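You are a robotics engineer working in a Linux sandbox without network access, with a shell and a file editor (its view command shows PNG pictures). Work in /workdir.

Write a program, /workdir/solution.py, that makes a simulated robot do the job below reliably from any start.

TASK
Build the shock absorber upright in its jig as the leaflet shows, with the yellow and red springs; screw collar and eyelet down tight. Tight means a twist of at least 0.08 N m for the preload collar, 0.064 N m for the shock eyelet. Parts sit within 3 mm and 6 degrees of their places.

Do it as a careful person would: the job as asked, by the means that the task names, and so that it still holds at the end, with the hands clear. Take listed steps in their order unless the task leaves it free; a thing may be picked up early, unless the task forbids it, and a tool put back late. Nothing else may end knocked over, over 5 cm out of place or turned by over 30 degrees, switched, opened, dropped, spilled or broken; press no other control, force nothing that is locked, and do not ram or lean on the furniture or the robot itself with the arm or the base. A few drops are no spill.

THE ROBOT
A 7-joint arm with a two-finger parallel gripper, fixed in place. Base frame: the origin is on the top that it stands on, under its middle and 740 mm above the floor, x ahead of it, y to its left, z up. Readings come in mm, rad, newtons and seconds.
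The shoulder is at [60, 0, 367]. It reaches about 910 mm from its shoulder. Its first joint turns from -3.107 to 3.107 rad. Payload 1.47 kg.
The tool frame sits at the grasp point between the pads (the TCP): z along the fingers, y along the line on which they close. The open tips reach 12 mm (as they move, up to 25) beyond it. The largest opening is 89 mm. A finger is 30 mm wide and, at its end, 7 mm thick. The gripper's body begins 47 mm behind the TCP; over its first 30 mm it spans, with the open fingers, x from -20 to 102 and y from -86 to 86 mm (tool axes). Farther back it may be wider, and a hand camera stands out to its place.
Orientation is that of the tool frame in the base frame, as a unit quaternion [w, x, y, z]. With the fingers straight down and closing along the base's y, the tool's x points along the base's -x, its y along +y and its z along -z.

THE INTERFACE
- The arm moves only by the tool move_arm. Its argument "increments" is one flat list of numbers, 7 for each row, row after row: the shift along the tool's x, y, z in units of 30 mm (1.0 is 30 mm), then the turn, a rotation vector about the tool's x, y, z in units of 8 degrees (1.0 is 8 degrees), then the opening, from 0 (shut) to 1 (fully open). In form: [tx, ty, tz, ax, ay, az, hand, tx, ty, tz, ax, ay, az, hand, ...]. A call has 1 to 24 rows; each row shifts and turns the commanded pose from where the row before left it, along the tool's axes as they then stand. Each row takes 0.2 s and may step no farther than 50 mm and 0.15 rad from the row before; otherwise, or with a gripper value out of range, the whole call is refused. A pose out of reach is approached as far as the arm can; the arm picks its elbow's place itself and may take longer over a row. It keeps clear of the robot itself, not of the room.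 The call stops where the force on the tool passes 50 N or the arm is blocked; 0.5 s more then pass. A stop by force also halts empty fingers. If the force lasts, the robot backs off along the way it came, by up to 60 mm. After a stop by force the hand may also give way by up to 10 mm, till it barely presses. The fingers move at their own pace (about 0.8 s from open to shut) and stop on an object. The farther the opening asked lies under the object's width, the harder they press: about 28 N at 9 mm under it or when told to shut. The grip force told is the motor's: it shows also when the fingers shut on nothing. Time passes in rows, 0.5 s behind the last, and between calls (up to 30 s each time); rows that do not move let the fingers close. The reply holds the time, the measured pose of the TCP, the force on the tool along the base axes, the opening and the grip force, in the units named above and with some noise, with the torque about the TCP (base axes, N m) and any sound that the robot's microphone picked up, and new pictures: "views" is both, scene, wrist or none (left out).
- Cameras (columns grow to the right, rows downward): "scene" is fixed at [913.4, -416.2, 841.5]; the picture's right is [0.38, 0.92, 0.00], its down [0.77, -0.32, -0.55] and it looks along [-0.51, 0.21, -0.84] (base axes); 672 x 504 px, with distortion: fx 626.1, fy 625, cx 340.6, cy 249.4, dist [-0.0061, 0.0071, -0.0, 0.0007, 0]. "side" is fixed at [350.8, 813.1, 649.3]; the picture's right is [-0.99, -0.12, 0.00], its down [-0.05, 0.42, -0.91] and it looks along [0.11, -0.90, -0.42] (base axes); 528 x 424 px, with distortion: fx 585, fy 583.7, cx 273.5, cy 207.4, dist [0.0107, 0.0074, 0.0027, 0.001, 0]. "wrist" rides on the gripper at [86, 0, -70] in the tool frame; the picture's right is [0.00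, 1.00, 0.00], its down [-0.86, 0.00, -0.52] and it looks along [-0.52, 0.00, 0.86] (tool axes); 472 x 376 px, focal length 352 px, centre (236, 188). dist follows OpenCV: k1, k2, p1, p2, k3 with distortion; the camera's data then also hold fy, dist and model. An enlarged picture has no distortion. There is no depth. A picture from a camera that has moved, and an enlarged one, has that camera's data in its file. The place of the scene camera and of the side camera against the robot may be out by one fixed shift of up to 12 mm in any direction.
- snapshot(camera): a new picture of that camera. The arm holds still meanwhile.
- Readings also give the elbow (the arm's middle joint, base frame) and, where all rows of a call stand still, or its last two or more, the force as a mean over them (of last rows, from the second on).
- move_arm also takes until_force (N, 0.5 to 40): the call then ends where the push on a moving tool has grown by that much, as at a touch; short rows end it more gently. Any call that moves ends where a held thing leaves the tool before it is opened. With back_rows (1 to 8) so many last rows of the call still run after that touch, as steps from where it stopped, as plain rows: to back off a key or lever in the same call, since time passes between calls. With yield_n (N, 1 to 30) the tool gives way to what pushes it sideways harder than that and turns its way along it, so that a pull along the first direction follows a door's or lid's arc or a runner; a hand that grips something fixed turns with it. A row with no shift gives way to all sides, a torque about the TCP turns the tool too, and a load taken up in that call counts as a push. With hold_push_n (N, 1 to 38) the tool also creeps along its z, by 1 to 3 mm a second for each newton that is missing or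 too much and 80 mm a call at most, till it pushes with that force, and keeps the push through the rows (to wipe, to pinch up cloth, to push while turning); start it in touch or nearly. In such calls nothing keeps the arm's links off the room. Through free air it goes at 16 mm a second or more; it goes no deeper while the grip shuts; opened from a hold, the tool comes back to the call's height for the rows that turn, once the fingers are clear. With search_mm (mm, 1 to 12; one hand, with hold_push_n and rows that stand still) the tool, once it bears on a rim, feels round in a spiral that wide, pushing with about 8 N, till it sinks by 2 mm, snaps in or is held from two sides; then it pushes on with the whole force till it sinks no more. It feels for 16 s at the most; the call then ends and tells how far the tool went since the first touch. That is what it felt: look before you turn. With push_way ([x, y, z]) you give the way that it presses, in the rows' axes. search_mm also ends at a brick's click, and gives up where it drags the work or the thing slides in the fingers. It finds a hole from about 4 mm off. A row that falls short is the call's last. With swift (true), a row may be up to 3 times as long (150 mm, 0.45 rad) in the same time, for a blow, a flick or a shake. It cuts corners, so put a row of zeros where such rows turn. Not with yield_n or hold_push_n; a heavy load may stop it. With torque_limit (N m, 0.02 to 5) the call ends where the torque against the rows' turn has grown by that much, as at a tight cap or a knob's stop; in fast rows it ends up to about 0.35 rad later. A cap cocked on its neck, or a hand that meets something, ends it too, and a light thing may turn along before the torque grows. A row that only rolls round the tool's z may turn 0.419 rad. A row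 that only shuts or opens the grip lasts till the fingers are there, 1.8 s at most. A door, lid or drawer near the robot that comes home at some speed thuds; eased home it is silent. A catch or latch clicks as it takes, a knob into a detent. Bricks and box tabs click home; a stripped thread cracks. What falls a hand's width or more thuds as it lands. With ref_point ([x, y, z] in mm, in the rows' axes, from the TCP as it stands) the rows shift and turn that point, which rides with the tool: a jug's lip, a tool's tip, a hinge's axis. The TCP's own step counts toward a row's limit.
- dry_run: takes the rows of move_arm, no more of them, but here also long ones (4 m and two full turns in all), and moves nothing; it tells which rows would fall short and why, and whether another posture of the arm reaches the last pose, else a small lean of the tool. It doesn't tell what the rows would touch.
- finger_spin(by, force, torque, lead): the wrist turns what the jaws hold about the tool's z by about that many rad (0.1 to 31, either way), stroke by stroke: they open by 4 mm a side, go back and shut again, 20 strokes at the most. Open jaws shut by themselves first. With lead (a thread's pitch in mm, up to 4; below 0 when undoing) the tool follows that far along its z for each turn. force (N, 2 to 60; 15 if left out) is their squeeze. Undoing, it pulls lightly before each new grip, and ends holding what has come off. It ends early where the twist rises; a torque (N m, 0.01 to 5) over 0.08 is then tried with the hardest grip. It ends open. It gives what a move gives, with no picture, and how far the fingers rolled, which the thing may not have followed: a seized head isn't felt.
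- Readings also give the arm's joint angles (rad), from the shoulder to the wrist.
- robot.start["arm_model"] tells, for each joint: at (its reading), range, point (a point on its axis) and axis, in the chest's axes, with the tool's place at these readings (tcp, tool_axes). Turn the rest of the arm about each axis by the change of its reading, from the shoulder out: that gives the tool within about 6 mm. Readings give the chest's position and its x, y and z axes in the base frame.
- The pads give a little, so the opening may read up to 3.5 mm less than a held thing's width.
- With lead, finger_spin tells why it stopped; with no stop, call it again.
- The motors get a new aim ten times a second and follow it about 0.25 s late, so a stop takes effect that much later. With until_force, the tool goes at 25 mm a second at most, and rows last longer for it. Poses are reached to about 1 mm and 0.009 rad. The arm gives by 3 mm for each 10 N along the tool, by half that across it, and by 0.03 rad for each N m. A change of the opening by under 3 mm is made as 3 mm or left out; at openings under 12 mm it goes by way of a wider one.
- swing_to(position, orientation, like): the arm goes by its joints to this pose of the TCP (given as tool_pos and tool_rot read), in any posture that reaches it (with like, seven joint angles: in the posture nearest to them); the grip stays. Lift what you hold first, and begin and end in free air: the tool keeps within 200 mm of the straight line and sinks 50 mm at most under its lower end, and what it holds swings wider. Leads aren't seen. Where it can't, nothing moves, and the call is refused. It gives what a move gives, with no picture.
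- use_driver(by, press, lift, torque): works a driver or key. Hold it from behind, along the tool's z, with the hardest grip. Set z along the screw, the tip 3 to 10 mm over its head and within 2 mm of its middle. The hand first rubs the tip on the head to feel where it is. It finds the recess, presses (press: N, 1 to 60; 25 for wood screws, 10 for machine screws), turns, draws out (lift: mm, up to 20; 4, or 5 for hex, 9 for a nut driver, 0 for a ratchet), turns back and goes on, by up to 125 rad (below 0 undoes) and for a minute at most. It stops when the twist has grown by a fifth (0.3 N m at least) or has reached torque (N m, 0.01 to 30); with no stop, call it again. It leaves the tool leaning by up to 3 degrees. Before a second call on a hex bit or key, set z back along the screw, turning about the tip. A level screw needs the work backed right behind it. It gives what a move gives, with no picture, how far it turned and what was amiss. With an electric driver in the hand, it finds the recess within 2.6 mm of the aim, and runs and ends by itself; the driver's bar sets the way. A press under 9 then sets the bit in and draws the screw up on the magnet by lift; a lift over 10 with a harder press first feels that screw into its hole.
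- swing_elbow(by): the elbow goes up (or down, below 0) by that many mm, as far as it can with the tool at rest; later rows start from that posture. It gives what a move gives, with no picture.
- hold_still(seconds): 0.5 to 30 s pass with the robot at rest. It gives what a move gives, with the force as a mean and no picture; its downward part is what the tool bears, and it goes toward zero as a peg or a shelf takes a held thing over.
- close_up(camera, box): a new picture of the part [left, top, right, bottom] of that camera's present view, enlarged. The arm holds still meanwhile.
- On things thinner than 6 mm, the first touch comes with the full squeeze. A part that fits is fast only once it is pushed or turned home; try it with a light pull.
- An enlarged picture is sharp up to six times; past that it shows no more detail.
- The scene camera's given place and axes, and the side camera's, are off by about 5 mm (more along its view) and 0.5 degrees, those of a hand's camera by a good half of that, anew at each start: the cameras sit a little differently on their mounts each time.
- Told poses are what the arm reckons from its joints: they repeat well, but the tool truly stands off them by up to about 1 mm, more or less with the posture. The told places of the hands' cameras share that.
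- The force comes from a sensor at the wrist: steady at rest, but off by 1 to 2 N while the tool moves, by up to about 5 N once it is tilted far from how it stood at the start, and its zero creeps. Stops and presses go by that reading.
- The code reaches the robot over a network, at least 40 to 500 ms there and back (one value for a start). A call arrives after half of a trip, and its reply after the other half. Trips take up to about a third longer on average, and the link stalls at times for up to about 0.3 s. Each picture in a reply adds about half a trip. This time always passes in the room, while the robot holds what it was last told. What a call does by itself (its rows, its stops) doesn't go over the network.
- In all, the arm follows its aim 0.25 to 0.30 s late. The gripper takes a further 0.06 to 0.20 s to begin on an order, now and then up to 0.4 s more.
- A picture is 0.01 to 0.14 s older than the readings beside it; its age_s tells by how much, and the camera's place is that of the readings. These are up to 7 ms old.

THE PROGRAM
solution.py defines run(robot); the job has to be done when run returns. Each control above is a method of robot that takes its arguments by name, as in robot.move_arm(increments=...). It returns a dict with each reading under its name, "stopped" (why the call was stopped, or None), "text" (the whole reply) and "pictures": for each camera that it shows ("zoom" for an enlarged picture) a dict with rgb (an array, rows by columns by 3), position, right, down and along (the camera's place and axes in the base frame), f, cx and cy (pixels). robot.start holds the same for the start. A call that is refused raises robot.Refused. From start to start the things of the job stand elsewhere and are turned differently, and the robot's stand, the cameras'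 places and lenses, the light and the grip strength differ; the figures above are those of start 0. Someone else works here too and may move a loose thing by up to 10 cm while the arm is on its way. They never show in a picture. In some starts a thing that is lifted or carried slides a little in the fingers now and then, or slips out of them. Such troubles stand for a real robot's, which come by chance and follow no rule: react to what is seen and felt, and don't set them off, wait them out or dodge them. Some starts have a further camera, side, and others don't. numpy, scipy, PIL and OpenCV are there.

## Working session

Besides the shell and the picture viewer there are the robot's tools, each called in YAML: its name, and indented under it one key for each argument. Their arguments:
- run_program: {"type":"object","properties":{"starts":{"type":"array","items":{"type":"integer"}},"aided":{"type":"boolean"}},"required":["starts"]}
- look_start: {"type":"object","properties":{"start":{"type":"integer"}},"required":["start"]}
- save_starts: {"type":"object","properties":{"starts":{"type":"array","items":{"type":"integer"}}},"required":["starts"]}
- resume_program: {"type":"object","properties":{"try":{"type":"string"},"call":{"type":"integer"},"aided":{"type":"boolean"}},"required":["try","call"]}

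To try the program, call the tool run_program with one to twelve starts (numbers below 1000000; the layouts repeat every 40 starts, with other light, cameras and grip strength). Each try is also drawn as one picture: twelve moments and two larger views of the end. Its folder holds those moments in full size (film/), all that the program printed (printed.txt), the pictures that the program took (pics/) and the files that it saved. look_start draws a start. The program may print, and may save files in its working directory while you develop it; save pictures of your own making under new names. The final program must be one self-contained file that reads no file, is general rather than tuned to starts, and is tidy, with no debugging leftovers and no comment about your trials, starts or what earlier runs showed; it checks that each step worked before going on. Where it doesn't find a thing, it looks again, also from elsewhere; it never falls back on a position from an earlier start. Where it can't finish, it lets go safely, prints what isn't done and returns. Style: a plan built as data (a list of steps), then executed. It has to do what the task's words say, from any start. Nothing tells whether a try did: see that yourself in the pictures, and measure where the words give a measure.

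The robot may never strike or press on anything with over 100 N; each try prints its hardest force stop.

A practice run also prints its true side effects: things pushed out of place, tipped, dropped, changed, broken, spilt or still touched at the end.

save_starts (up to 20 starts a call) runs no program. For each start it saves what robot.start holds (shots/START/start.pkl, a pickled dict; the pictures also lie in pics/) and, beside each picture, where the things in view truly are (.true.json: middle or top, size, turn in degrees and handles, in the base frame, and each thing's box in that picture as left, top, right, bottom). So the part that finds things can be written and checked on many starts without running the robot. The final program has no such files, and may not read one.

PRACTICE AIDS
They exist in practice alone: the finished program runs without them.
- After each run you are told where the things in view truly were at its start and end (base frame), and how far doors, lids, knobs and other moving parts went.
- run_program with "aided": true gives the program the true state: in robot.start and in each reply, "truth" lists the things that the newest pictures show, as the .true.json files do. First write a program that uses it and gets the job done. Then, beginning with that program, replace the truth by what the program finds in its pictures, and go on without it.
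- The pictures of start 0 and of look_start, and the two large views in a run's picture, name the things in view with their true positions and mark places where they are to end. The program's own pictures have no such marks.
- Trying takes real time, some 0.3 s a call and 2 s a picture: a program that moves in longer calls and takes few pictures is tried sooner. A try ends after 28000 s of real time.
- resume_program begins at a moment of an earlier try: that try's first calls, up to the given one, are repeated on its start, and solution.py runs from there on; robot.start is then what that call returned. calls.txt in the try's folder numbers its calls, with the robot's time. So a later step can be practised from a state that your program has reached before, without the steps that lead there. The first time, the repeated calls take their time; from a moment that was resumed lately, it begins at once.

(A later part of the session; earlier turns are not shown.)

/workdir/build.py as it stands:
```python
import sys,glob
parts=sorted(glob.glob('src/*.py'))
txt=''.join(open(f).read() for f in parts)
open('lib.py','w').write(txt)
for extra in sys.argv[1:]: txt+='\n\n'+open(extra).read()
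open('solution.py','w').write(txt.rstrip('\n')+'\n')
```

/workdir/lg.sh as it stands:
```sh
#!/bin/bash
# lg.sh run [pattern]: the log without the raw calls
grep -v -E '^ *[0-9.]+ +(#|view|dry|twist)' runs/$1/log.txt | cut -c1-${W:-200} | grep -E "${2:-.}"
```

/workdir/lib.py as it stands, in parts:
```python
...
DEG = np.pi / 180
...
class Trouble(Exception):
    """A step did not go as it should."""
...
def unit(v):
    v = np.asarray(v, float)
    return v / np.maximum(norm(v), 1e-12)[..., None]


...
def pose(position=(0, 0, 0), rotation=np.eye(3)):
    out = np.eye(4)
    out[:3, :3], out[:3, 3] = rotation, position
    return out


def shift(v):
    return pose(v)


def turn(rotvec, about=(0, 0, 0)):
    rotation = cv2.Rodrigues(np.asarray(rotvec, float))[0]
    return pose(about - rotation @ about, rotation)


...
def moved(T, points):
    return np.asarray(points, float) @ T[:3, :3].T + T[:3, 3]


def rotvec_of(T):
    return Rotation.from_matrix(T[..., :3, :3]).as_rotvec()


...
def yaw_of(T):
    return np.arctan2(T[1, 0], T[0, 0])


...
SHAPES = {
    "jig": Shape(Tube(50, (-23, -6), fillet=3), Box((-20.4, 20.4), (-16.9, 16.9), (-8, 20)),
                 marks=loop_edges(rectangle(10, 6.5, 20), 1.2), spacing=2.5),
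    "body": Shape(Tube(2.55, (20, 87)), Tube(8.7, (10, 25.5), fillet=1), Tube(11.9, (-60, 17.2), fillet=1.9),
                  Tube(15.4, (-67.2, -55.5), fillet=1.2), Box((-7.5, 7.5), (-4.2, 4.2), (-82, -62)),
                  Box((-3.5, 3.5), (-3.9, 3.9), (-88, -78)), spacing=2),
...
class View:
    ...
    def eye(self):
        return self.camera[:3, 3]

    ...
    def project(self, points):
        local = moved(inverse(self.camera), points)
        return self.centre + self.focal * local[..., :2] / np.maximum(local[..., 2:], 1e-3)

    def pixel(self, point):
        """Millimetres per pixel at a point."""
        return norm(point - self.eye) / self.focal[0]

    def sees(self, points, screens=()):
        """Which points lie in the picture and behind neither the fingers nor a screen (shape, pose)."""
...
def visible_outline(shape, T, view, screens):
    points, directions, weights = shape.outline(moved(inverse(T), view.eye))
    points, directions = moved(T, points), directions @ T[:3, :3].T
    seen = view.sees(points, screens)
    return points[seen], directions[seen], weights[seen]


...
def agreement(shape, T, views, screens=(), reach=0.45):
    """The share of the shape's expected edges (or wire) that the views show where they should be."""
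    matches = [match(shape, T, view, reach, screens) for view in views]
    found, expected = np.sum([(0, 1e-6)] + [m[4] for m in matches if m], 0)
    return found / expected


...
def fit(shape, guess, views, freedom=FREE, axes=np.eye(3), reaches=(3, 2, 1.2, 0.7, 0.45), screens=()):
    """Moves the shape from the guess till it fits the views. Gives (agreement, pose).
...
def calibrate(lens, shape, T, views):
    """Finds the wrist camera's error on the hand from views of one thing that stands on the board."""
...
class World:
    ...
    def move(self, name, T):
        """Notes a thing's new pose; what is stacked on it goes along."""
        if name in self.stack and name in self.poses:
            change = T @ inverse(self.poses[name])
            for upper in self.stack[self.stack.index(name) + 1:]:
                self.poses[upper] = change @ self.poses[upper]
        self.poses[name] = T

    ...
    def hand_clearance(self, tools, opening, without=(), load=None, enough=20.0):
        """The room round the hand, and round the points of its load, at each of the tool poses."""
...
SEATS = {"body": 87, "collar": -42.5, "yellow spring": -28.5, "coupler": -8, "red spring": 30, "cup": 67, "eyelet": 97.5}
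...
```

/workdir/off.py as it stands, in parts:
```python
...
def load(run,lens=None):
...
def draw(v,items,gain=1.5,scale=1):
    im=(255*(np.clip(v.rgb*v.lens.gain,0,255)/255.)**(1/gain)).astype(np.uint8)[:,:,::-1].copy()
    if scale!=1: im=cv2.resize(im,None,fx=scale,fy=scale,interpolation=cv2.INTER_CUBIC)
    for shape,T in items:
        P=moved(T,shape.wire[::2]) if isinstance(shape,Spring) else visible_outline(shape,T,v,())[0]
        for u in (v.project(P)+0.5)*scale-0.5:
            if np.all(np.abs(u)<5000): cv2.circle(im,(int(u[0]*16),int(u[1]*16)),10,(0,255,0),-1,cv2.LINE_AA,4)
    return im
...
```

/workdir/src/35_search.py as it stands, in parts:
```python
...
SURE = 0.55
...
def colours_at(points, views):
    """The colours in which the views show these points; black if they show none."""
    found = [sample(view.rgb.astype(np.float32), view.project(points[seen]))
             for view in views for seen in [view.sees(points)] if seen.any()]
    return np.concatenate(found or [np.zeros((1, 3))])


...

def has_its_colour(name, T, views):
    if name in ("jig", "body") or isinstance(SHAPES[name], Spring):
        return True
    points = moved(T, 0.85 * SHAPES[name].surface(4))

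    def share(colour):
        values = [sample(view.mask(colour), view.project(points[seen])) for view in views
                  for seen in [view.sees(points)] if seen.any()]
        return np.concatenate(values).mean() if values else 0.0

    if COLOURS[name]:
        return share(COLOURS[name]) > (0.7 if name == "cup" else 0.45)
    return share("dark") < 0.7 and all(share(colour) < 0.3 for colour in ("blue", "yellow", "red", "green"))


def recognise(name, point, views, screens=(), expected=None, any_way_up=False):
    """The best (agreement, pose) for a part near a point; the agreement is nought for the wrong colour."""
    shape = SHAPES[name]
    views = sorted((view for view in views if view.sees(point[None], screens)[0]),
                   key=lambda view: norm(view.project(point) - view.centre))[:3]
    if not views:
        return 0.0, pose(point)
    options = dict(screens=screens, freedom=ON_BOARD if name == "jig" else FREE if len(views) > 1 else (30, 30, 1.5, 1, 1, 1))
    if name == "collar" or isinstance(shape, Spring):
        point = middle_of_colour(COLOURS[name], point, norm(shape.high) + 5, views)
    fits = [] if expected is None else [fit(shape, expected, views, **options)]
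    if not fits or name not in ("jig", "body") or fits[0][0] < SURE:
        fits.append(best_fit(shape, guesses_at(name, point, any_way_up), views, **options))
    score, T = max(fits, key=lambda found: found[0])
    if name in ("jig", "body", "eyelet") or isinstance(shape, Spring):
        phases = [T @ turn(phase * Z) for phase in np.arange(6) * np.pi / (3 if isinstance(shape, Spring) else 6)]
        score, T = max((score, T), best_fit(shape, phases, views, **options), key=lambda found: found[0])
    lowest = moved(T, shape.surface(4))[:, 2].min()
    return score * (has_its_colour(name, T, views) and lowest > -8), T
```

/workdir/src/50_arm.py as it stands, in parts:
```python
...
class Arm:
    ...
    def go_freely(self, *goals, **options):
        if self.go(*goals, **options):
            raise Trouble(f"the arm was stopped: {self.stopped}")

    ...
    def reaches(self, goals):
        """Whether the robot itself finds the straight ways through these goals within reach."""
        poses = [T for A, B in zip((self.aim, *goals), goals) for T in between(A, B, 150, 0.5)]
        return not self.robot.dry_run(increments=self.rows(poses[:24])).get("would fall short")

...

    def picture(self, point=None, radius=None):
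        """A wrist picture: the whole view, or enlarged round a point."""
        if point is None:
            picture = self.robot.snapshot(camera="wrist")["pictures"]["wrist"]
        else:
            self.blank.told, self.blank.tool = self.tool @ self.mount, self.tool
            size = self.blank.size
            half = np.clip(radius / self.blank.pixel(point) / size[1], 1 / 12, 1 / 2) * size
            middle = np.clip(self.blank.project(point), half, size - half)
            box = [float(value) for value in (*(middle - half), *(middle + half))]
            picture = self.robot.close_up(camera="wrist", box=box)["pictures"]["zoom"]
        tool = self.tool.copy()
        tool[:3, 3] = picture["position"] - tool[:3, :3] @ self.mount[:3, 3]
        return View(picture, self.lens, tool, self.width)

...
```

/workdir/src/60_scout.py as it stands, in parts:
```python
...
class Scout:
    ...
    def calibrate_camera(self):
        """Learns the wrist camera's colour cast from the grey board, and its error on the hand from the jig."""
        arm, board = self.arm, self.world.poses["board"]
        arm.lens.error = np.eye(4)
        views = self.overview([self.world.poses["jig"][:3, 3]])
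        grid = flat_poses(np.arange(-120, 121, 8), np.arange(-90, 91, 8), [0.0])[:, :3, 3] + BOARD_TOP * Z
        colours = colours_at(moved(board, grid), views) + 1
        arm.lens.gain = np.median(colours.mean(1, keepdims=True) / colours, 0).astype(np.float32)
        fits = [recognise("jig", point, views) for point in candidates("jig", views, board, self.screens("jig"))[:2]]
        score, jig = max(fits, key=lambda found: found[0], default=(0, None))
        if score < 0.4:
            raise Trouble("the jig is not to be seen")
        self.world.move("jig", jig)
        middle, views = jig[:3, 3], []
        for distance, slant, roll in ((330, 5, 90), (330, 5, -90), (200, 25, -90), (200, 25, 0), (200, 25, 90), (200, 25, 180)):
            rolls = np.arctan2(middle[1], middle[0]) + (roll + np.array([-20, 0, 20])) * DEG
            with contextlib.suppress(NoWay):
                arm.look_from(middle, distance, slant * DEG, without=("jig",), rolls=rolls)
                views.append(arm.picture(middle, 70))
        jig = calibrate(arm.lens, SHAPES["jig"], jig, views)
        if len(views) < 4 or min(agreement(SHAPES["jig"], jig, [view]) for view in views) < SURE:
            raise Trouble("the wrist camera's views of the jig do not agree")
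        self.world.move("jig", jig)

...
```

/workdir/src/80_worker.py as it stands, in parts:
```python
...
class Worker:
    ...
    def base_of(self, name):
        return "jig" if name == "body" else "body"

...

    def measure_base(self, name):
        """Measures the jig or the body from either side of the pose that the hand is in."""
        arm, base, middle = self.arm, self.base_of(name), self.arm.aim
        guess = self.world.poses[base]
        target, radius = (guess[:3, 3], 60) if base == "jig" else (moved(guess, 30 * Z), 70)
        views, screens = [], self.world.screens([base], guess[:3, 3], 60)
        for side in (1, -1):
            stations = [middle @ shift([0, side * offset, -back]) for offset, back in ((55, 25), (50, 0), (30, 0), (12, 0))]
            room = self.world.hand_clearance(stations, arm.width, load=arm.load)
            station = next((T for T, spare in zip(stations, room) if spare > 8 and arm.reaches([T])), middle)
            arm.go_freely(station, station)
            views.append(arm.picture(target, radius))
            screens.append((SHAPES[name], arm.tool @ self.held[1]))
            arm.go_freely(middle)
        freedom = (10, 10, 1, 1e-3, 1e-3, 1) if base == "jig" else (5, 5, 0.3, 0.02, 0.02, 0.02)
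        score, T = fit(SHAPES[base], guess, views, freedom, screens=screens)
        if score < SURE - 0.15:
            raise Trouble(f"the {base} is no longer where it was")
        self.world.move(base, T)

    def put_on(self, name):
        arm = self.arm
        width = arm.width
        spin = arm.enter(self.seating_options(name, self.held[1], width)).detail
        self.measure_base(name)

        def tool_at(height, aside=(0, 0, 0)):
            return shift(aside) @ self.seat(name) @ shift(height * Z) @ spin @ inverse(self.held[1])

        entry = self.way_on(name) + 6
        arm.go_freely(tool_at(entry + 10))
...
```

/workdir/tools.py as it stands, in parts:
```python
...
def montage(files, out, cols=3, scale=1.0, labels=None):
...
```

```bash
cd /workdir; cat dev/hooks.py; cat fv.py; cat tools.py; cat par.sh; cat plan_test.py
```

```text
import pickle, time, traceback
_L=open('log.txt','w'); _t0=time.time(); _S={'n':0,'clock':0,'truth':{},'tag':''}
def log(*a):
    _L.write('%6.1f '%_S['clock']+' '.join(str(np.round(x,2).tolist()) if isinstance(x,(np.ndarray,np.floating,float)) else str(x) for x in a)+'\n'); _L.flush()
NAMES={'shock jig':'jig','shock body':'body','preload collar':'collar','short spring':'yellow spring','spring coupler':'coupler','long red spring':'red spring','spring cup':'cup','shock eyelet':'eyelet','long green spring':'green spring','shock kit board':'board','shock leaflet':'leaflet'}
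class Spy:
    def __init__(s,robot):
        s.r=robot; s.Refused=robot.Refused; s.start=robot.start; s.calls=0; s.see(robot.start)
    def see(s,o):
        if 'clock' in o: _S['clock']=o['clock']
        t=o.get('truth')
        if t:
            for x in (t['things'] if isinstance(t,dict) else t): _S['truth'][NAMES.get(x['name'],x['name'])]=x
    def __getattr__(s,name):
        f=getattr(s.r,name)
        def call(**kw):
            try: o=f(**kw)
            except s.Refused as e:
                log('   REFUSED',name,str(e)[:200]); raise
            s.calls+=1; s.see(o)
            if name=='dry_run':
                if o.get('would fall short'): log('   dry',str(o['would fall short'])[:200])
            elif 'tool_pos' in o:
                log('   #%d'%s.calls,name[:5],len(kw.get('increments',[]))//7,{k:v for k,v in kw.items() if k not in('increments','position','orientation','like')} or '',o['tool_pos'],'F',o.get('mean force') or o['contact_force'],'T',o['wrist_torque'],'w',o['grip_width'],'q',np.array(o['joint angles']),(o['stopped'] or '')[:110],o.get('sound',''),o.get('sounds',''))
            return o
        return call
_vinit=View.__init__
def _view(self,picture,lens,tool=None,opening=0):
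    _vinit(self,picture,lens,tool,opening); _S['n']+=1; self.number=_S['n']
    d={k:v for k,v in picture.items() if k!='rgb'}; d.update(jpg=cv2.imencode('.png',self.rgb[:,:,::-1])[1],tool=tool,opening=opening,error=lens.error.copy(),gain=lens.gain.copy(),truth=dict(_S['truth']),tag=_S['tag'],number=_S['n'])
    with open('views.pkl','ab') as f: pickle.dump(d,f)
    log('   view',_S['n'],_S['tag'])
View.__init__=_view
def _p(T):
    return '%s ax%s yaw%.1f'%(np.round(T[:3,3],1).tolist(),np.round(T[:3,2],3).tolist(),np.degrees(yaw_of(T)))
def _tr(n):
    t=_S['truth'].get(n); return '' if not t else ' TRUE %s tilt%s yaw%s'%(t['centre'],t.get('tilt'),t.get('yaw'))
_NAME={id(v):k for k,v in SHAPES.items()}; _D={'depth':0}
def _wrap(owner,name,after=None):
    f=getattr(owner,name) if owner else globals()[name]
    def g(*a,**k):
        if owner:
            old=_S['tag']; _S['tag']=name+':'+str(a[1] if len(a)>1 and isinstance(a[1],str) else ''); log('>>',_S['tag'])
        t0=time.process_time()
        if not owner: _D['depth']+=1
        try: r=f(*a,**k)
        except Trouble as e: log('!!',name,e); raise
        finally:
            if owner: _S['tag']=old
            else: _D['depth']-=1
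        if after and _D['depth']==0: after(r,a,k,time.process_time()-t0)
        return r
    if owner: setattr(owner,name,g)
    else: globals()[name]=g
def _rec(kind,shape,score,T,views,guess=None):
    with open('fits.pkl','ab') as f: pickle.dump(dict(kind=kind,name=shape,score=score,T=T,guess=guess,views=[v.number for v in views],hand=any(v.tool is not None and np.allclose(v.tool,np.eye(4)) for v in views),tag=_S['tag'],clock=_S['clock']),f)
def _fit(r,a,k,t):
    n=_NAME.get(id(a[0]),'?'); log(' fit',n,'%.2f'%r[0],_p(r[1]),'d',(r[1]-a[1])[:3,3],'r',np.degrees(rotvec_of(r[1]@inverse(a[1]))),_tr(n)); _rec('fit',n,r[0],r[1],a[2],a[1])
def _recog(r,a,k,t):
    log(' rec',a[0],'%.2f'%r[0],_p(r[1]),'%.1fs'%t,_tr(a[0])); _rec('rec',a[0],r[0],r[1],a[2][:3])
_wrap(None,'fit',_fit); _wrap(None,'recognise',_recog)
for _n in ('find_bench','calibrate_camera','survey','search','confirm'): _wrap(Scout,_n)
for _n in ('assemble','pick','put_on','tighten','measure_base','measure_in_hand','set_down','recover'):
    if hasattr(Worker,_n): _wrap(Worker,_n)
for _n in ('grasp_options','stroke_options'): _wrap(Worker,_n,lambda r,a,k,t: log(' options',len(r),'%.1fs'%t))
def _se(self,name,_f=Worker.seating_error):
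    r=_f(self,name)
    if r[0]<30: log(' seating',name,'beside %.1f above %.1f lean %.1f'%(r[0],r[1],np.degrees(r[2])))
    return r
Worker.seating_error=_se
def _tw(self,axis,_f=Worker.twist):
    r=_f(self,axis); log(' twist %.3f'%r); return r
Worker.twist=_tw
def _en(self,options,_f=Arm.enter):
    r=_f(self,options)
    if len(r.path)>1: log(' entered cost %.2f'%r.cost,'of',len(options),'last',_p(r.path[-1]),'x',r.path[-1][:3,0],[(round(d.cost,2),round(np.degrees(np.arctan2(-d.tool[2,0],-d.tool[2,2])))) if isinstance(d,Grip) else d for d in (r.detail if isinstance(r.detail,tuple) else ()) if not isinstance(d,np.ndarray)])
    return r
Arm.enter=_en
_run=run
def run(robot):
    try: _run(Spy(robot))
    except Exception:
        log(traceback.format_exc()); print('CRASH',traceback.format_exc()[-600:])
    log('END real %.0f cpu %.0f'%(time.time()-_t0,time.process_time()))
"""fv.py run pattern [first count]: draws logged fits on their views."""
import sys; sys.path.insert(0,'.')
from off import *
import re
def fits(run):
    F=[]
    with open(run+'/fits.pkl','rb') as f:
        while True:
            try: F.append(pickle.load(f))
            except EOFError: return F
def views(run):
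    V,_=load(run); D={}
    for v in V:
        v.lens=Lens(); v.lens.gain=v.d['gain']; v.lens.error=v.d['error']; D[v.number]=v
    return D
if __name__=='__main__':
    run='runs/'+sys.argv[1]; D=views(run); F=[f for f in fits(run) if re.search(sys.argv[2],'%s %s %s %.1f'%(f['kind'],f['name'],f['tag'],f['clock']))]
    a=int(sys.argv[3]) if len(sys.argv)>3 else 0; n=int(sys.argv[4]) if len(sys.argv)>4 else 8
    ims,labs=[],[]
    for f in F[a:a+n]:
        for k in f['views']:
            v=D[k].from_hand() if f['hand'] else D[k]
            ims.append(draw(v,[(SHAPES[f['name']],f['T'])],1.8)); labs.append('%.0f %s %.2f v%d'%(f['clock'],f['name'],f['score'],k))
    ims,labs=ims[:12],labs[:12]
    montage(ims,'tmp/m.png',min(4,len(ims)),0.8 if len(ims)>3 else 1,labs)
import numpy as np, cv2, glob, json, pickle, os, sys
def montage(files, out, cols=3, scale=1.0, labels=None):
    ims=[cv2.imread(f) if isinstance(f,str) else f for f in files]
    ims=[cv2.resize(i,None,fx=scale,fy=scale,interpolation=cv2.INTER_AREA if scale<1 else cv2.INTER_CUBIC) for i in ims]
    h=max(i.shape[0] for i in ims); w=max(i.shape[1] for i in ims)
    rows=(len(ims)+cols-1)//cols
    M=np.zeros((rows*h,cols*w,3),np.uint8)
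    for k,i in enumerate(ims):
        i=i.copy()
        lab=labels[k] if labels else (files[k] if isinstance(files[k],str) else str(k))
        cv2.putText(i,str(lab)[-40:],(4,14),0,0.45,(0,255,255),1)
        M[(k//cols)*h:(k//cols)*h+i.shape[0],(k%cols)*w:(k%cols)*w+i.shape[1]]=i
    cv2.imwrite(out,M)
def truth(s):
    T={}
    for f in glob.glob('shots/%d/pics/*.true.json'%s):
        for t in json.load(open(f))['things']: T[t['name']]=t
    return T
def proj(pic,P):
    d=np.asarray(P,float)-pic['position']; z=d@pic['along']
    return np.stack([pic['cx']+pic['f']*(d@pic['right'])/z,pic['cy']+pic.get('fy',pic['f'])*(d@pic['down'])/z],-1)
def rect(pic,o,ex,ey,xr,yr,s=6,grid=10,gain=1.0):
    xs=np.arange(xr[0],xr[1],1/s); ys=np.arange(yr[0],yr[1],1/s)
    P=np.asarray(o,float)+xs[None,:,None]*np.asarray(ex,float)+ys[:,None,None]*np.asarray(ey,float)
    uv=proj(pic,P).astype(np.float32)
    im=cv2.remap(np.ascontiguousarray(pic['rgb'][:,:,::-1]),uv[...,0],uv[...,1],cv2.INTER_CUBIC)
    im=(255*(im/255.)**(1/gain)).astype(np.uint8)
    if grid:
        for x in range(int(np.ceil(xr[0]/grid))*grid,int(xr[1]),grid):
            c=int(round((x-xr[0])*s)); im[::4,c]=(0,255,255); cv2.putText(im,str(x),(c+2,im.shape[0]-4),0,0.4,(0,255,0),1)
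        for y in range(int(np.ceil(yr[0]/grid))*grid,int(yr[1]),grid):
            c=int(round((y-yr[0])*s)); im[c,::4]=(0,255,255); cv2.putText(im,str(y),(2,c-2),0,0.4,(0,255,0),1)
    return im
def lp(f): return pickle.load(open(f,'rb'))
def loadpic(f):
    p=json.load(open(f.replace('.png','.json')))
    for k in ('position','right','down','along'): p[k]=np.array(p[k],float)
    p['rgb']=np.ascontiguousarray(cv2.imread(f)[:,:,::-1]); return p
#!/bin/bash
(OMP_NUM_THREADS=1 python3 $1 0 > tmp/c0.txt 2>&1 & OMP_NUM_THREADS=1 python3 $1 1 > tmp/c1.txt 2>&1; wait); cat tmp/c0.txt tmp/c1.txt
"""Offline planning test on true layouts."""
import sys; sys.path.insert(0,'.')
from off import *
from tools import lp,truth
import types
NAMES={'shock jig':'jig','shock body':'body','preload collar':'collar','short spring':'yellow spring','spring coupler':'coupler','long red spring':'red spring','spring cup':'cup','shock eyelet':'eyelet','long green spring':'green spring','shock kit board':'board','shock leaflet':'leaflet'}
def make(start,P):
    w=Worker(types.SimpleNamespace(start=start)); w.world.poses.update(P); return w
def dry(w,tag):
    line=tag
    for n in SEATS:
        t0=time.time()
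        r=w.grasp_options(n,w.seating_options)
        line+=' |%s %d'%(n[:3],len(r))
        if not r: r=w.grasp_options(n,w.resting_options); line+=' STAGE %d'%len(r)
        if r:
            g=r[0].detail[0]; line+=' c%.1f l%d'%(r[0].cost,round(np.degrees(np.arctan2(-g.tool[2,0],-g.tool[2,2]))) if n!='eyelet' else round(g.cost*10))
        line+=' %.0fs'%(time.time()-t0)
        w.world.poses[n]=w.seat(n); w.world.stack.append(n)
        if n in THREADS:
            try:
                r=w.arm.rank(w.stroke_options(n))[0]; line+=' S%d c%.1f'%(r.detail[1],r.cost)
            except Trouble as e: line+=' NOSTROKE'
            w.world.poses[n]=w.world.poses[n]@shift(-THREADS[n].travel*Z)
    print(line,flush=True)
if __name__=='__main__':
    GT=pickle.load(open('tmp/gt.pkl','rb'))
    for r in RUNS[int(sys.argv[1])::2]:
        V,lens,T,B,J=prep(r); s=int(r.split('start')[1])%40
        S=[v for v in V if v.tag.startswith('sur')]
        B=refine_board(B,S); P=dict(GT[r]); P.update({'board':B,'fittings':B,'leaflet':find_leaflet(B,[V[0]]+S),'green spring':pose(T['green spring']['centre'])})
        dry(make(lp('shots/%d/start.pkl'%s),P),'%2d'%s)
def layout(r):
    GT=pickle.load(open('tmp/gt.pkl','rb'))
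    V,lens,T,B,J=prep(r); s=int(r.split('start')[1])%40
    S=[v for v in V if v.tag.startswith('sur')]
    B=refine_board(B,S); P=dict(GT[r]); P.update({'board':B,'fittings':B,'leaflet':find_leaflet(B,[V[0]]+S),'green spring':pose(T['green spring']['centre'])})
    w=make(lp('shots/%d/start.pkl'%s),P); w.V=V; return w
def why(w,tool,opening,without=()):
    out={}
    for n in w.world.poses:
        if n in without: continue
        r=w.world.hand_clearance([tool],opening,[o for o in w.world.poses if o!=n])[0]
        if r<10: out[n]=round(float(r),1)
    return out
```

```bash
cd /workdir; cat off.py; ls runs | tail -8; ./lg.sh 024_start0 | head -40
```

```text
from lib import *
import lib, pickle, glob, time
from tools import montage
def load(run,lens=None):
    V=[]; lens=lens or Lens(); sl=Lens()
    with open(run+'/views.pkl','rb') as f:
        while True:
            try: d=pickle.load(f)
            except EOFError: break
            d['rgb']=cv2.imdecode(d.pop('jpg'),1)[:,:,::-1].copy()
            v=View(d,lens if d['tool'] is not None else sl,d['tool'],d['opening']); v.tag=d['tag']; v.truth=d['truth']; v.d=d; v.number=d['number']; V.append(v)
    return V,lens
def draw(v,items,gain=1.5,scale=1):
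    im=(255*(np.clip(v.rgb*v.lens.gain,0,255)/255.)**(1/gain)).astype(np.uint8)[:,:,::-1].copy()
    if scale!=1: im=cv2.resize(im,None,fx=scale,fy=scale,interpolation=cv2.INTER_CUBIC)
    for shape,T in items:
        P=moved(T,shape.wire[::2]) if isinstance(shape,Spring) else visible_outline(shape,T,v,())[0]
        for u in (v.project(P)+0.5)*scale-0.5:
            if np.all(np.abs(u)<5000): cv2.circle(im,(int(u[0]*16),int(u[1]*16)),10,(0,255,0),-1,cv2.LINE_AA,4)
    return im
def board_of(T):
    b=T['body']; B=frame([0,0,0],Z,heading((b['yaw']-90)*DEG)); B[:2,3]=b['centre'][:2]; return B@shift([178,76,0])
RUNS=sorted(glob.glob('runs/02[12]_*'))
def prep(r):
    V,lens=load(r); T=V[-1].truth; B=board_of(T); J=B@shift([0,35,28])
    cal=[v for v in V if v.tag.startswith('cal')]
    P=moved(B,np.array([[x,y,8] for x in np.arange(-100,100,5) for y in np.arange(-50,120,5) if np.hypot(x,y-35)>62]))
    c=np.concatenate([sample(v.rgb.astype(np.float32),v.project(P[v.sees(P)])) for v in cal[:2]])
    g=np.median(c.mean(1,keepdims=True)/(c+1),0); lens.gain=g.astype(np.float32)
    J1=calibrate(lens,SHAPES['jig'],J,cal)
    return V,lens,T,B,J1
def starts_for(name,p,tilt=None):
    if name=='eyelet': return [frame(p,heading(a),heading(a+np.pi/2)) for a in np.arange(0,360,30)*DEG]
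    axes=[Z]+[np.sin(24*DEG)*heading(a)+np.cos(24*DEG)*Z for a in np.arange(6)*np.pi/3]
    if 'spring' in name:
        if tilt and tilt>40: axes=[np.sin(t*DEG)*heading(a)+np.cos(t*DEG)*Z for t in (55,90) for a in np.arange(8)*np.pi/4]
        return [frame(p,a,heading(k*np.pi/2)) for a in axes for k in range(4)]
    return [frame(p,a) for a in axes]
022_start67
022_start72
022_start74
022_start76
023_start0
023_start7
024_start0
024_start7
   0.0 >> find_bench:
   3.4 >> calibrate_camera:
   8.6  rec jig 0.82 [406.5, -300.1, 28.0] ax[0.0, 0.0, 1.0] yaw134.1 0.6s  TRUE [407.0, -300.0, 28.0] tilt0 yaw135.0
  43.0 !! calibrate_camera the wrist camera's views of the jig do not agree
  43.0 >> calibrate_camera:
  47.4  rec jig 0.73 [405.6, -299.5, 28.0] ax[-0.0, 0.0, 1.0] yaw135.1 0.6s  TRUE [407.0, -300.0, 28.0] tilt0 yaw135.0
  47.4  rec jig 0.18 [257.6, -208.3, 28.0] ax[0.0, 0.0, 1.0] yaw103.5 0.5s  TRUE [407.0, -300.0, 28.0] tilt0 yaw135.0
  83.4 !! calibrate_camera the wrist camera's views of the jig do not agree
  83.4 >> calibrate_camera:
  87.7  rec jig 0.71 [405.6, -299.5, 28.0] ax[-0.0, 0.0, 1.0] yaw-44.7 0.6s  TRUE [407.0, -300.0, 28.0] tilt0 yaw135.0
  87.7  rec jig 0.16 [270.7, -186.8, 28.0] ax[-0.0, -0.0, 1.0] yaw-2.9 0.6s  TRUE [407.0, -300.0, 28.0] tilt0 yaw135.0
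 123.7 >> survey:
 150.2  rec jig 0.79 [406.2, -300.0, 28.0] ax[-0.0, -0.0, 1.0] yaw135.2 0.5s  TRUE [407.0, -300.0, 28.0] tilt0 yaw135.0
 150.2  rec body 0.68 [610.8, -346.9, 26.3] ax[-0.704, 0.71, 0.004] yaw-139.0 1.0s  TRUE [611.0, -348.0, 26.0] tilt90 yaw-135.0
 150.2  rec green spring 0.98 [239.9, -169.1, 43.8] ax[-0.007, -0.013, 1.0] yaw146.0 3.2s  TRUE [240.0, -170.0, 43.0] tilt0 yaw135.0
 150.2  rec red spring 0.90 [281.7, -90.2, 43.3] ax[-0.0, 0.011, 1.0] yaw-178.2 3.2s  TRUE [282.0, -91.0, 43.0] tilt0 yaw162.0
 150.2  rec yellow spring 0.74 [549.1, -158.2, 21.5] ax[0.137, 0.128, 0.982] yaw168.0 2.3s  TRUE [549.0, -159.0, 22.0] tilt16 yaw127.0
 150.2  rec collar 0.75 [219.4, -267.3, 13.5] ax[-0.003, -0.015, 1.0] yaw-0.6 0.4s  TRUE [220.0, -268.0, 15.0] tilt0 yaw-121.0
 150.2  rec cup 0.77 [401.4, -97.1, 14.9] ax[-0.005, 0.07, 0.998] yaw2.8 0.7s  TRUE [402.0, -98.0, 15.0] tilt0 yaw169.0
 150.2  rec eyelet 0.83 [539.4, -219.4, 15.1] ax[-0.906, 0.415, -0.081] yaw-114.7 1.3s  TRUE [540.0, -220.0, 14.0] tilt94 yaw-114.0
 150.2  rec coupler 0.67 [520.1, -378.7, 15.3] ax[0.046, 0.023, 0.999] yaw0.6 0.7s  TRUE [521.0, -379.0, 15.0] tilt0 yaw79.0
 150.2  rec coupler 0.24 [523.4, -129.5, 10.4] ax[0.022, -0.434, 0.901] yaw1.5 0.7s  TRUE [521.0, -379.0, 15.0] tilt0 yaw79.0
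 150.2 >> search:coupler
 150.2  rec coupler 0.67 [520.1, -378.7, 15.3] ax[0.046, 0.023, 0.999] yaw0.6 0.7s  TRUE [521.0, -379.0, 15.0] tilt0 yaw79.0
 150.2 >> confirm:coupler
 176.4  rec coupler 0.82 [519.9, -379.8, 16.0] ax[0.005, 0.005, 1.0] yaw-0.0 0.7s  TRUE [521.0, -379.0, 15.0] tilt0 yaw79.0
 176.4 >> assemble:body
 176.4 >> confirm:body
 185.1  rec body 0.72 [610.6, -348.1, 26.8] ax[-0.706, 0.708, 0.002] yaw43.9 0.8s  TRUE [611.0, -348.0, 26.0] tilt90 yaw-135.0
 185.1 >> grasp_options:body
 185.1  options 11 0.9s
 185.1 >> pick:body
 194.4  entered cost 1.98 of 11 last [619.4, -357.0, 41.7] ax[0.453, -0.454, -0.767] yaw-45.1 x [0.54, -0.54, 0.64] [(0.16, 50), 39.8]
 196.1  fit body 0.69 [611.0, -349.8, 26.8] ax[-0.707, 0.707, 0.002] yaw43.9 d [0.45, -1.66, -0.0] r [0.0, 0.0, 0.06]  TRUE [611.0, -348.0, 26.0] tilt90 yaw-135.0
 208.1 >> measure_in_hand:
 208.1  fit body 0.78 [-20.9, -0.3, 4.8] ax[-0.772, -0.002, -0.636] yaw-9.6 d [-0.73, -0.42, 1.67] r [-0.2, 0.44, 0.24]  TRUE [611.0, -348.0, 101.0] tilt90 yaw-135.0
 208.1 >> put_on:body
 217.1  entered cost 0.38 of 2 last [416.6, -313.4, 100.9] ax[-0.485, 0.6, -0.636] yaw-50.8 x [0.4, -0.49, -0.77] []
 217.1 >> measure_base:body
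 224.9  fit jig 0.84 [405.3, -299.4, 29.0] ax[0.001, -0.001, 1.0] yaw134.9 d [-0.83, 0.53, 0.99] r [0.07, 0.06, -0.36]  TRUE [407.0, -300.0, 28.0] tilt0 yaw135.0
```

```bash
cd /workdir; cat > tmp/a.py <<'E'
import sys; sys.path.insert(0,'.')
from off import *
V,lens=load('runs/024_start0')
cal=[v for v in V if v.tag.startswith('cal')]
print([v.number for v in cal])
lens.gain=cal[-1].d['gain']
J=pose([406.5,-300.1,28])@turn(134.5*DEG*Z)
ims=[];labs=[]
for k in range(3):
    vs=cal[7*k+1:7*k+7]
    lens.error=np.eye(4)
    J1=calibrate(lens,SHAPES['jig'],J,vs)
    a=[agreement(SHAPES['jig'],J1,[v]) for v in vs]
    print(J1[:3,3].round(1),np.degrees(yaw_of(J1)).round(1),lens.error[:3,3].round(2),np.degrees(rotvec_of(lens.error)).round(2),np.round(a,2))
    if k<2:
        for v,x in zip(vs,a): ims.append(draw(v,[(SHAPES['jig'],J1)],1.8)); labs.append('%d %.2f'%(v.number,x))
montage(ims,'tmp/m.png',4,0.8,labs)
E
python3 tmp/a.py
```

```text
[3, 4, 5, 6, 7, 8, 9, 10, 11, 12, 13, 14, 15, 16, 17, 18, 19, 20, 21, 22, 23]
[ 406.2 -300.9   28. ] 135.2 [1.89 0.16 2.24] [ 0.11 -0.44 -0.26] [0.81 0.79 0.81 0.59 0.54 0.69]
[ 406.2 -300.9   28. ] 135.3 [2.19 0.35 2.26] [ 0.18 -0.56 -0.34] [0.82 0.83 0.8  0.68 0.52 0.64]
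[ 406.2 -300.8   28. ] 135.1 [2.07 0.31 2.31] [ 0.17 -0.49 -0.25] [0.82 0.85 0.8  0.73 0.55 0.68]
```

View /workdir/tmp/m.png

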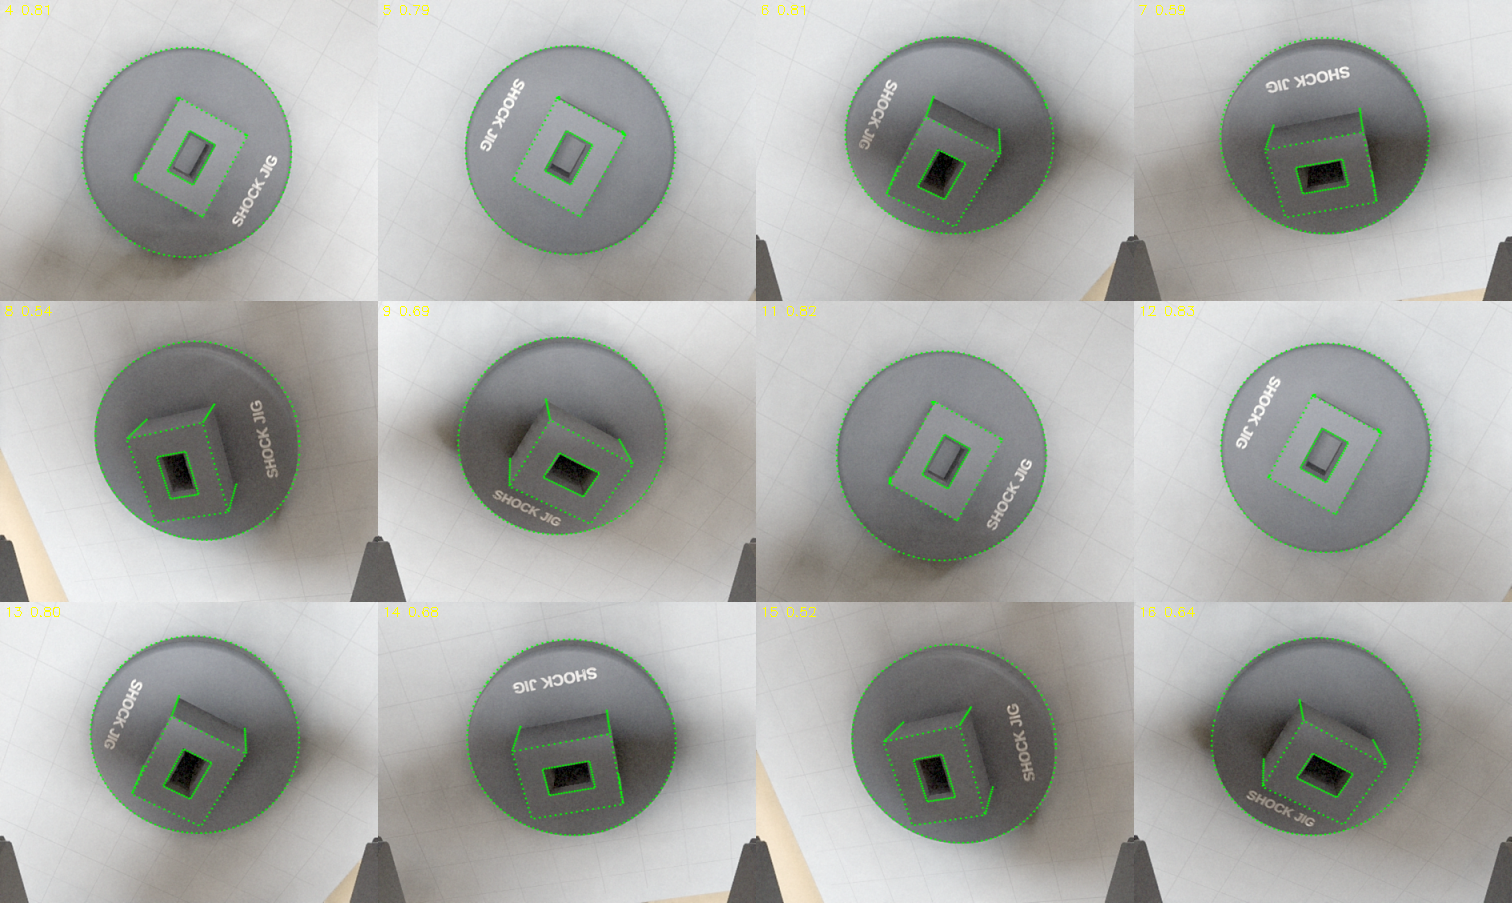

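```bash
cd /workdir; python3 - <<'E'
import re
def sub(f,a,b):
    s=open(f).read(); assert s.count(a)==1,(f,a,s.count(a)); open(f,'w').write(s.replace(a,b))
f='src/35_search.py'
sub(f,'def has_its_colour(name, T, views):','def has_its_colour(name, T, views, screens):')
sub(f,'''                  for seen in [view.sees(points)] if seen.any()]
        return np.concatenate(values)''','''                  for seen in [view.sees(points, screens)] if seen.any()]
        return np.concatenate(values)''')
sub(f,'''    views = sorted((view for view in views if view.sees(point[None], screens)[0]),
''','''    views = sorted((view for view in views if view.sees(point + [30 * unit(view.eye - point)], screens)[0]),
''')
sub(f,'''    if name in ("jig", "body", "eyelet") or isinstance(shape, Spring):
        phases''','''    if name in ("jig", "eyelet") or isinstance(shape, Spring) or (name == "body" and T[2, 2] < 0.7):
        phases''')
sub(f,'has_its_colour(name, T, views) and','has_its_colour(name, T, views, screens) and')
f='src/60_scout.py'
sub(f,'''min(agreement(SHAPES["jig"], jig, [view]) for view in views) < SURE:''','''min(agreement(SHAPES["jig"], jig, [view], reach=0.9) for view in views) < SURE - 0.15:''')
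f='src/50_arm.py'
sub(f,'''    def picture(self, point=None, radius=None):
        """A wrist picture: the whole view, or enlarged round a point."""
        if point is None:
            picture = self.robot.snapshot(camera="wrist")["pictures"]["wrist"]
        else:
            self.blank.told, self.blank.tool = self.tool @ self.mount, self.tool
            size = self.blank.size
            half = np.clip(radius / self.blank.pixel(point) / size[1], 1 / 12, 1 / 2) * size
            middle = np.clip(self.blank.project(point), half, size - half)
''','''    def view_from(self, tool):
        """The wrist camera as it would stand at a pose of the tool, to foresee what it would show."""
        view = copy.copy(self.blank)
        view.told, view.tool, view.opening = tool @ self.mount, tool, round(self.width)
        return view

    def picture(self, points=None, radius=0):
        """A wrist picture: the whole view, or enlarged on what lies within a radius of the points."""
        if points is None:
            picture = self.robot.snapshot(camera="wrist")["pictures"]["wrist"]
        else:
            view, points = self.view_from(self.tool), np.atleast_2d(points)
            uv, margin, size = view.project(points), radius / view.pixel(points)[:, None], view.size
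            low, high = (uv - margin).min(0), (uv + margin).max(0)
            half = np.clip(np.max((high - low) / size) / 2, 1 / 12, 1 / 2) * size
            middle = np.clip((low + high) / 2, half, size - half)
''')
f='src/80_worker.py'
a=open(f).read()
i=a.index('    def measure_base(self, name):'); j=a.index('    def put_on(self, name):')
a=a[:i]+'''    def measure_base(self, name):
        """Measures the jig or the body from either side of the pose that the hand is in."""
        arm, base, middle = self.arm, self.base_of(name), self.arm.aim
        shape, guess = SHAPES[base], self.world.poses[base]
        way_down = moved(guess, [shape.high[2] * Z, max(SEATS[name] + SHAPES[name].low[2], -20) * Z])
        views, screens = [], self.world.screens([base], guess[:3, 3], 60)
        sideways = unit(middle[:3, 1] * [1, 1, 0])

        def in_view(tool):
            held = SHAPES[name], tool @ self.held[1]
            return visible_outline(shape, guess, arm.view_from(tool), [held, *screens])[2].sum()

        for side in (1, -1):
            stations = [shift(side * aside * sideways + back * np.cross(sideways, Z) + up * Z) @ middle
                        for aside, up in ((50, 10), (30, 0)) for back in (-40, -20, 0, 20, 40)]
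            room = self.world.hand_clearance(stations, arm.width, load=arm.load)
            stations = sorted((T for T, spare in zip(stations, room) if spare > 8),
                              key=lambda T: -in_view(T) * (100 + abs((T - middle)[:3, 3] @ sideways) / 2))
            station = next((T for T in stations if arm.reaches([middle, T])), middle)
            arm.go_freely(middle, station, station)
            views.append(arm.picture(way_down, 55 if base == "jig" else 24))
            screens.append((SHAPES[name], arm.tool @ self.held[1]))
        arm.go_freely(middle)
        freedom = (10, 10, 1, 1e-3, 1e-3, 1) if base == "jig" else (5, 5, 0.3, 0.02, 0.02, 0.02)
        score, T = fit(shape, guess, views, freedom, screens=screens)
        if score < SURE - 0.15:
            raise Trouble(f"the {base} is no longer where it was")
        self.world.move(base, T)

'''+a[j:]
open(f,'w').write(a)
E
python3 build.py dev/hooks.py
```

```text
(no output)
```

```bash
cd /workdir; ./lg.sh 024_start7 | sed -n '/assemble:body/,$p' | cut -c1-190 | head -50; python3 fv.py 024_start7 'measure_in_hand' 0 8
```

```text
  53.0 >> assemble:body
  53.0 >> confirm:body
  77.0  rec body 0.73 [626.6, 236.9, 25.2] ax[-1.0, 0.001, 0.006] yaw87.2 0.7s  TRUE [628.0, 236.0, 26.0] tilt90 yaw-90.0
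  77.0 >> grasp_options:body
  77.0  options 5 0.5s
  77.0 >> pick:body
  84.8  entered cost 1.64 of 5 last [639.2, 236.8, 38.2] ax[0.739, -0.001, -0.674] yaw-0.1 x [0.67, -0.0, 0.74] [(0.07, 42), 39.8]
  85.9  fit body 0.74 [627.8, 235.9, 25.2] ax[-1.0, 0.0, 0.006] yaw87.2 d [1.19, -0.98, -0.0] r [-0.0, 0.0, 0.07]  TRUE [628.0, 236.0, 26.0] tilt90 yaw-90.0
  95.7 >> measure_in_hand:
  95.7  fit body 0.81 [-18.7, -0.1, 0.4] ax[-0.689, -0.002, -0.725] yaw-10.0 d [-0.59, -0.11, 0.67] r [-0.39, 1.7, -0.28]  TRUE [628.0, 236.0, 101.0] tilt90 yaw-91.0
  95.7 >> put_on:body
 102.1  entered cost 0.38 of 2 last [434.3, 127.5, 101.4] ax[0.684, -0.085, -0.725] yaw173.1 x [-0.72, 0.09, -0.69] []
 102.1 >> measure_base:body
 107.6  fit jig 0.91 [450.1, 124.3, 28.6] ax[-0.001, 0.001, 1.0] yaw-0.3 d [2.09, -1.43, 0.53] r [-0.04, -0.04, -0.59]  TRUE [450.0, 125.0, 28.0] tilt0 yaw180.0
 108.5 >> measure_in_hand:
 108.5  fit body 0.81 [-19.3, -0.4, 0.9] ax[-0.702, -0.007, -0.713] yaw-9.5 d [-0.6, -0.28, 0.51] r [0.15, 1.0, 0.56]  TRUE [449.0, 124.0, 153.0] tilt1 yaw0.0
 120.6 >> confirm:body
 128.8  rec body 0.72 [448.4, 125.3, 115.9] ax[0.008, -0.008, 1.0] yaw-150.0 0.7s  TRUE [450.0, 125.0, 115.0] tilt0 yaw1.0
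 128.8  seating body beside 1.8 above 0.3 lean 0.7
 128.8 >> assemble:collar
 128.8 >> confirm:collar
 137.5  rec collar 0.89 [545.0, 100.3, 14.4] ax[0.01, -0.013, 1.0] yaw1.9 0.6s  TRUE [546.0, 100.0, 15.0] tilt0 yaw36.0
 137.5 >> grasp_options:collar
 137.5  options 8 0.6s
 137.5 >> pick:collar
 142.9  entered cost 1.03 of 8 last [547.6, 103.2, 38.6] ax[-0.361, -0.46, -0.811] yaw-126.2 x [-0.48, -0.65, 0.58] [(0.0, -36), 57]
 143.9  fit collar 0.85 [544.5, 100.5, 14.4] ax[0.01, -0.013, 1.0] yaw1.9 d [-0.5, 0.13, -0.0] r [0.01, -0.01, -0.0]  TRUE [546.0, 100.0, 15.0] tilt0 yaw36.0
 153.7 >> measure_in_hand:
 153.7  fit collar 0.91 [-12.4, 0.1, 23.3] ax[0.6, 0.007, -0.8] yaw-122.7 d [-0.83, 0.08, 0.46] r [0.53, -0.86, 0.4]  TRUE [544.0, 101.0, 89.0] tilt0 yaw36.0
 153.7 >> put_on:collar
 157.4  entered cost 0.42 of 24 last [450.2, 129.0, 98.5] ax[-0.258, -0.538, -0.803] yaw-113.5 x [-0.32, -0.74, 0.6] []
 157.4 >> measure_base:collar
 162.1  fit body 0.57 [448.6, 126.0, 115.9] ax[-0.0, -0.004, 1.0] yaw-150.0 d [0.22, 0.71, -0.01] r [-0.23, -0.47, -0.0]  TRUE [450.0, 125.0, 115.0] tilt0 yaw1.0
 163.1 >> measure_in_hand:
 163.1  fit collar 0.90 [-13.1, 0.3, 23.8] ax[0.607, 0.006, -0.794] yaw-122.6 d [-0.67, 0.13, 0.47] r [-0.07, -0.56, -0.05]  TRUE [449.0, 125.0, 226.0] tilt1 yaw49.0
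 184.0 >> confirm:collar
 190.6  rec collar 0.00 [448.5, 125.4, 71.4] ax[0.0, 0.0, 1.0] yaw0.0 0.0s  TRUE [450.0, 125.0, 73.0] tilt0 yaw49.0
 190.6 >> search:collar
 238.8 !! search the collar is nowhere to be seen
 238.8 !! assemble the collar is nowhere to be seen
 238.8 >> assemble:collar
 238.8 >> confirm:collar
 247.7  rec collar 0.00 [448.5, 125.4, 71.4] ax[0.0, 0.0, 1.0] yaw0.0 0.0s  TRUE [450.0, 125.0, 73.0] tilt0 yaw49.0
 247.7 >> search:collar
 294.7 !! search the collar is nowhere to be seen
 294.7 !! assemble the collar is nowhere to be seen
 294.7 >> assemble:collar
 294.7 >> confirm:collar
 302.5  rec collar 0.00 [448.5, 125.4, 71.4] ax[0.0, 0.0, 1.0] yaw0.0 0.0s  TRUE [450.0, 125.0, 73.0] tilt0 yaw49.0
 302.5 >> search:collar
```

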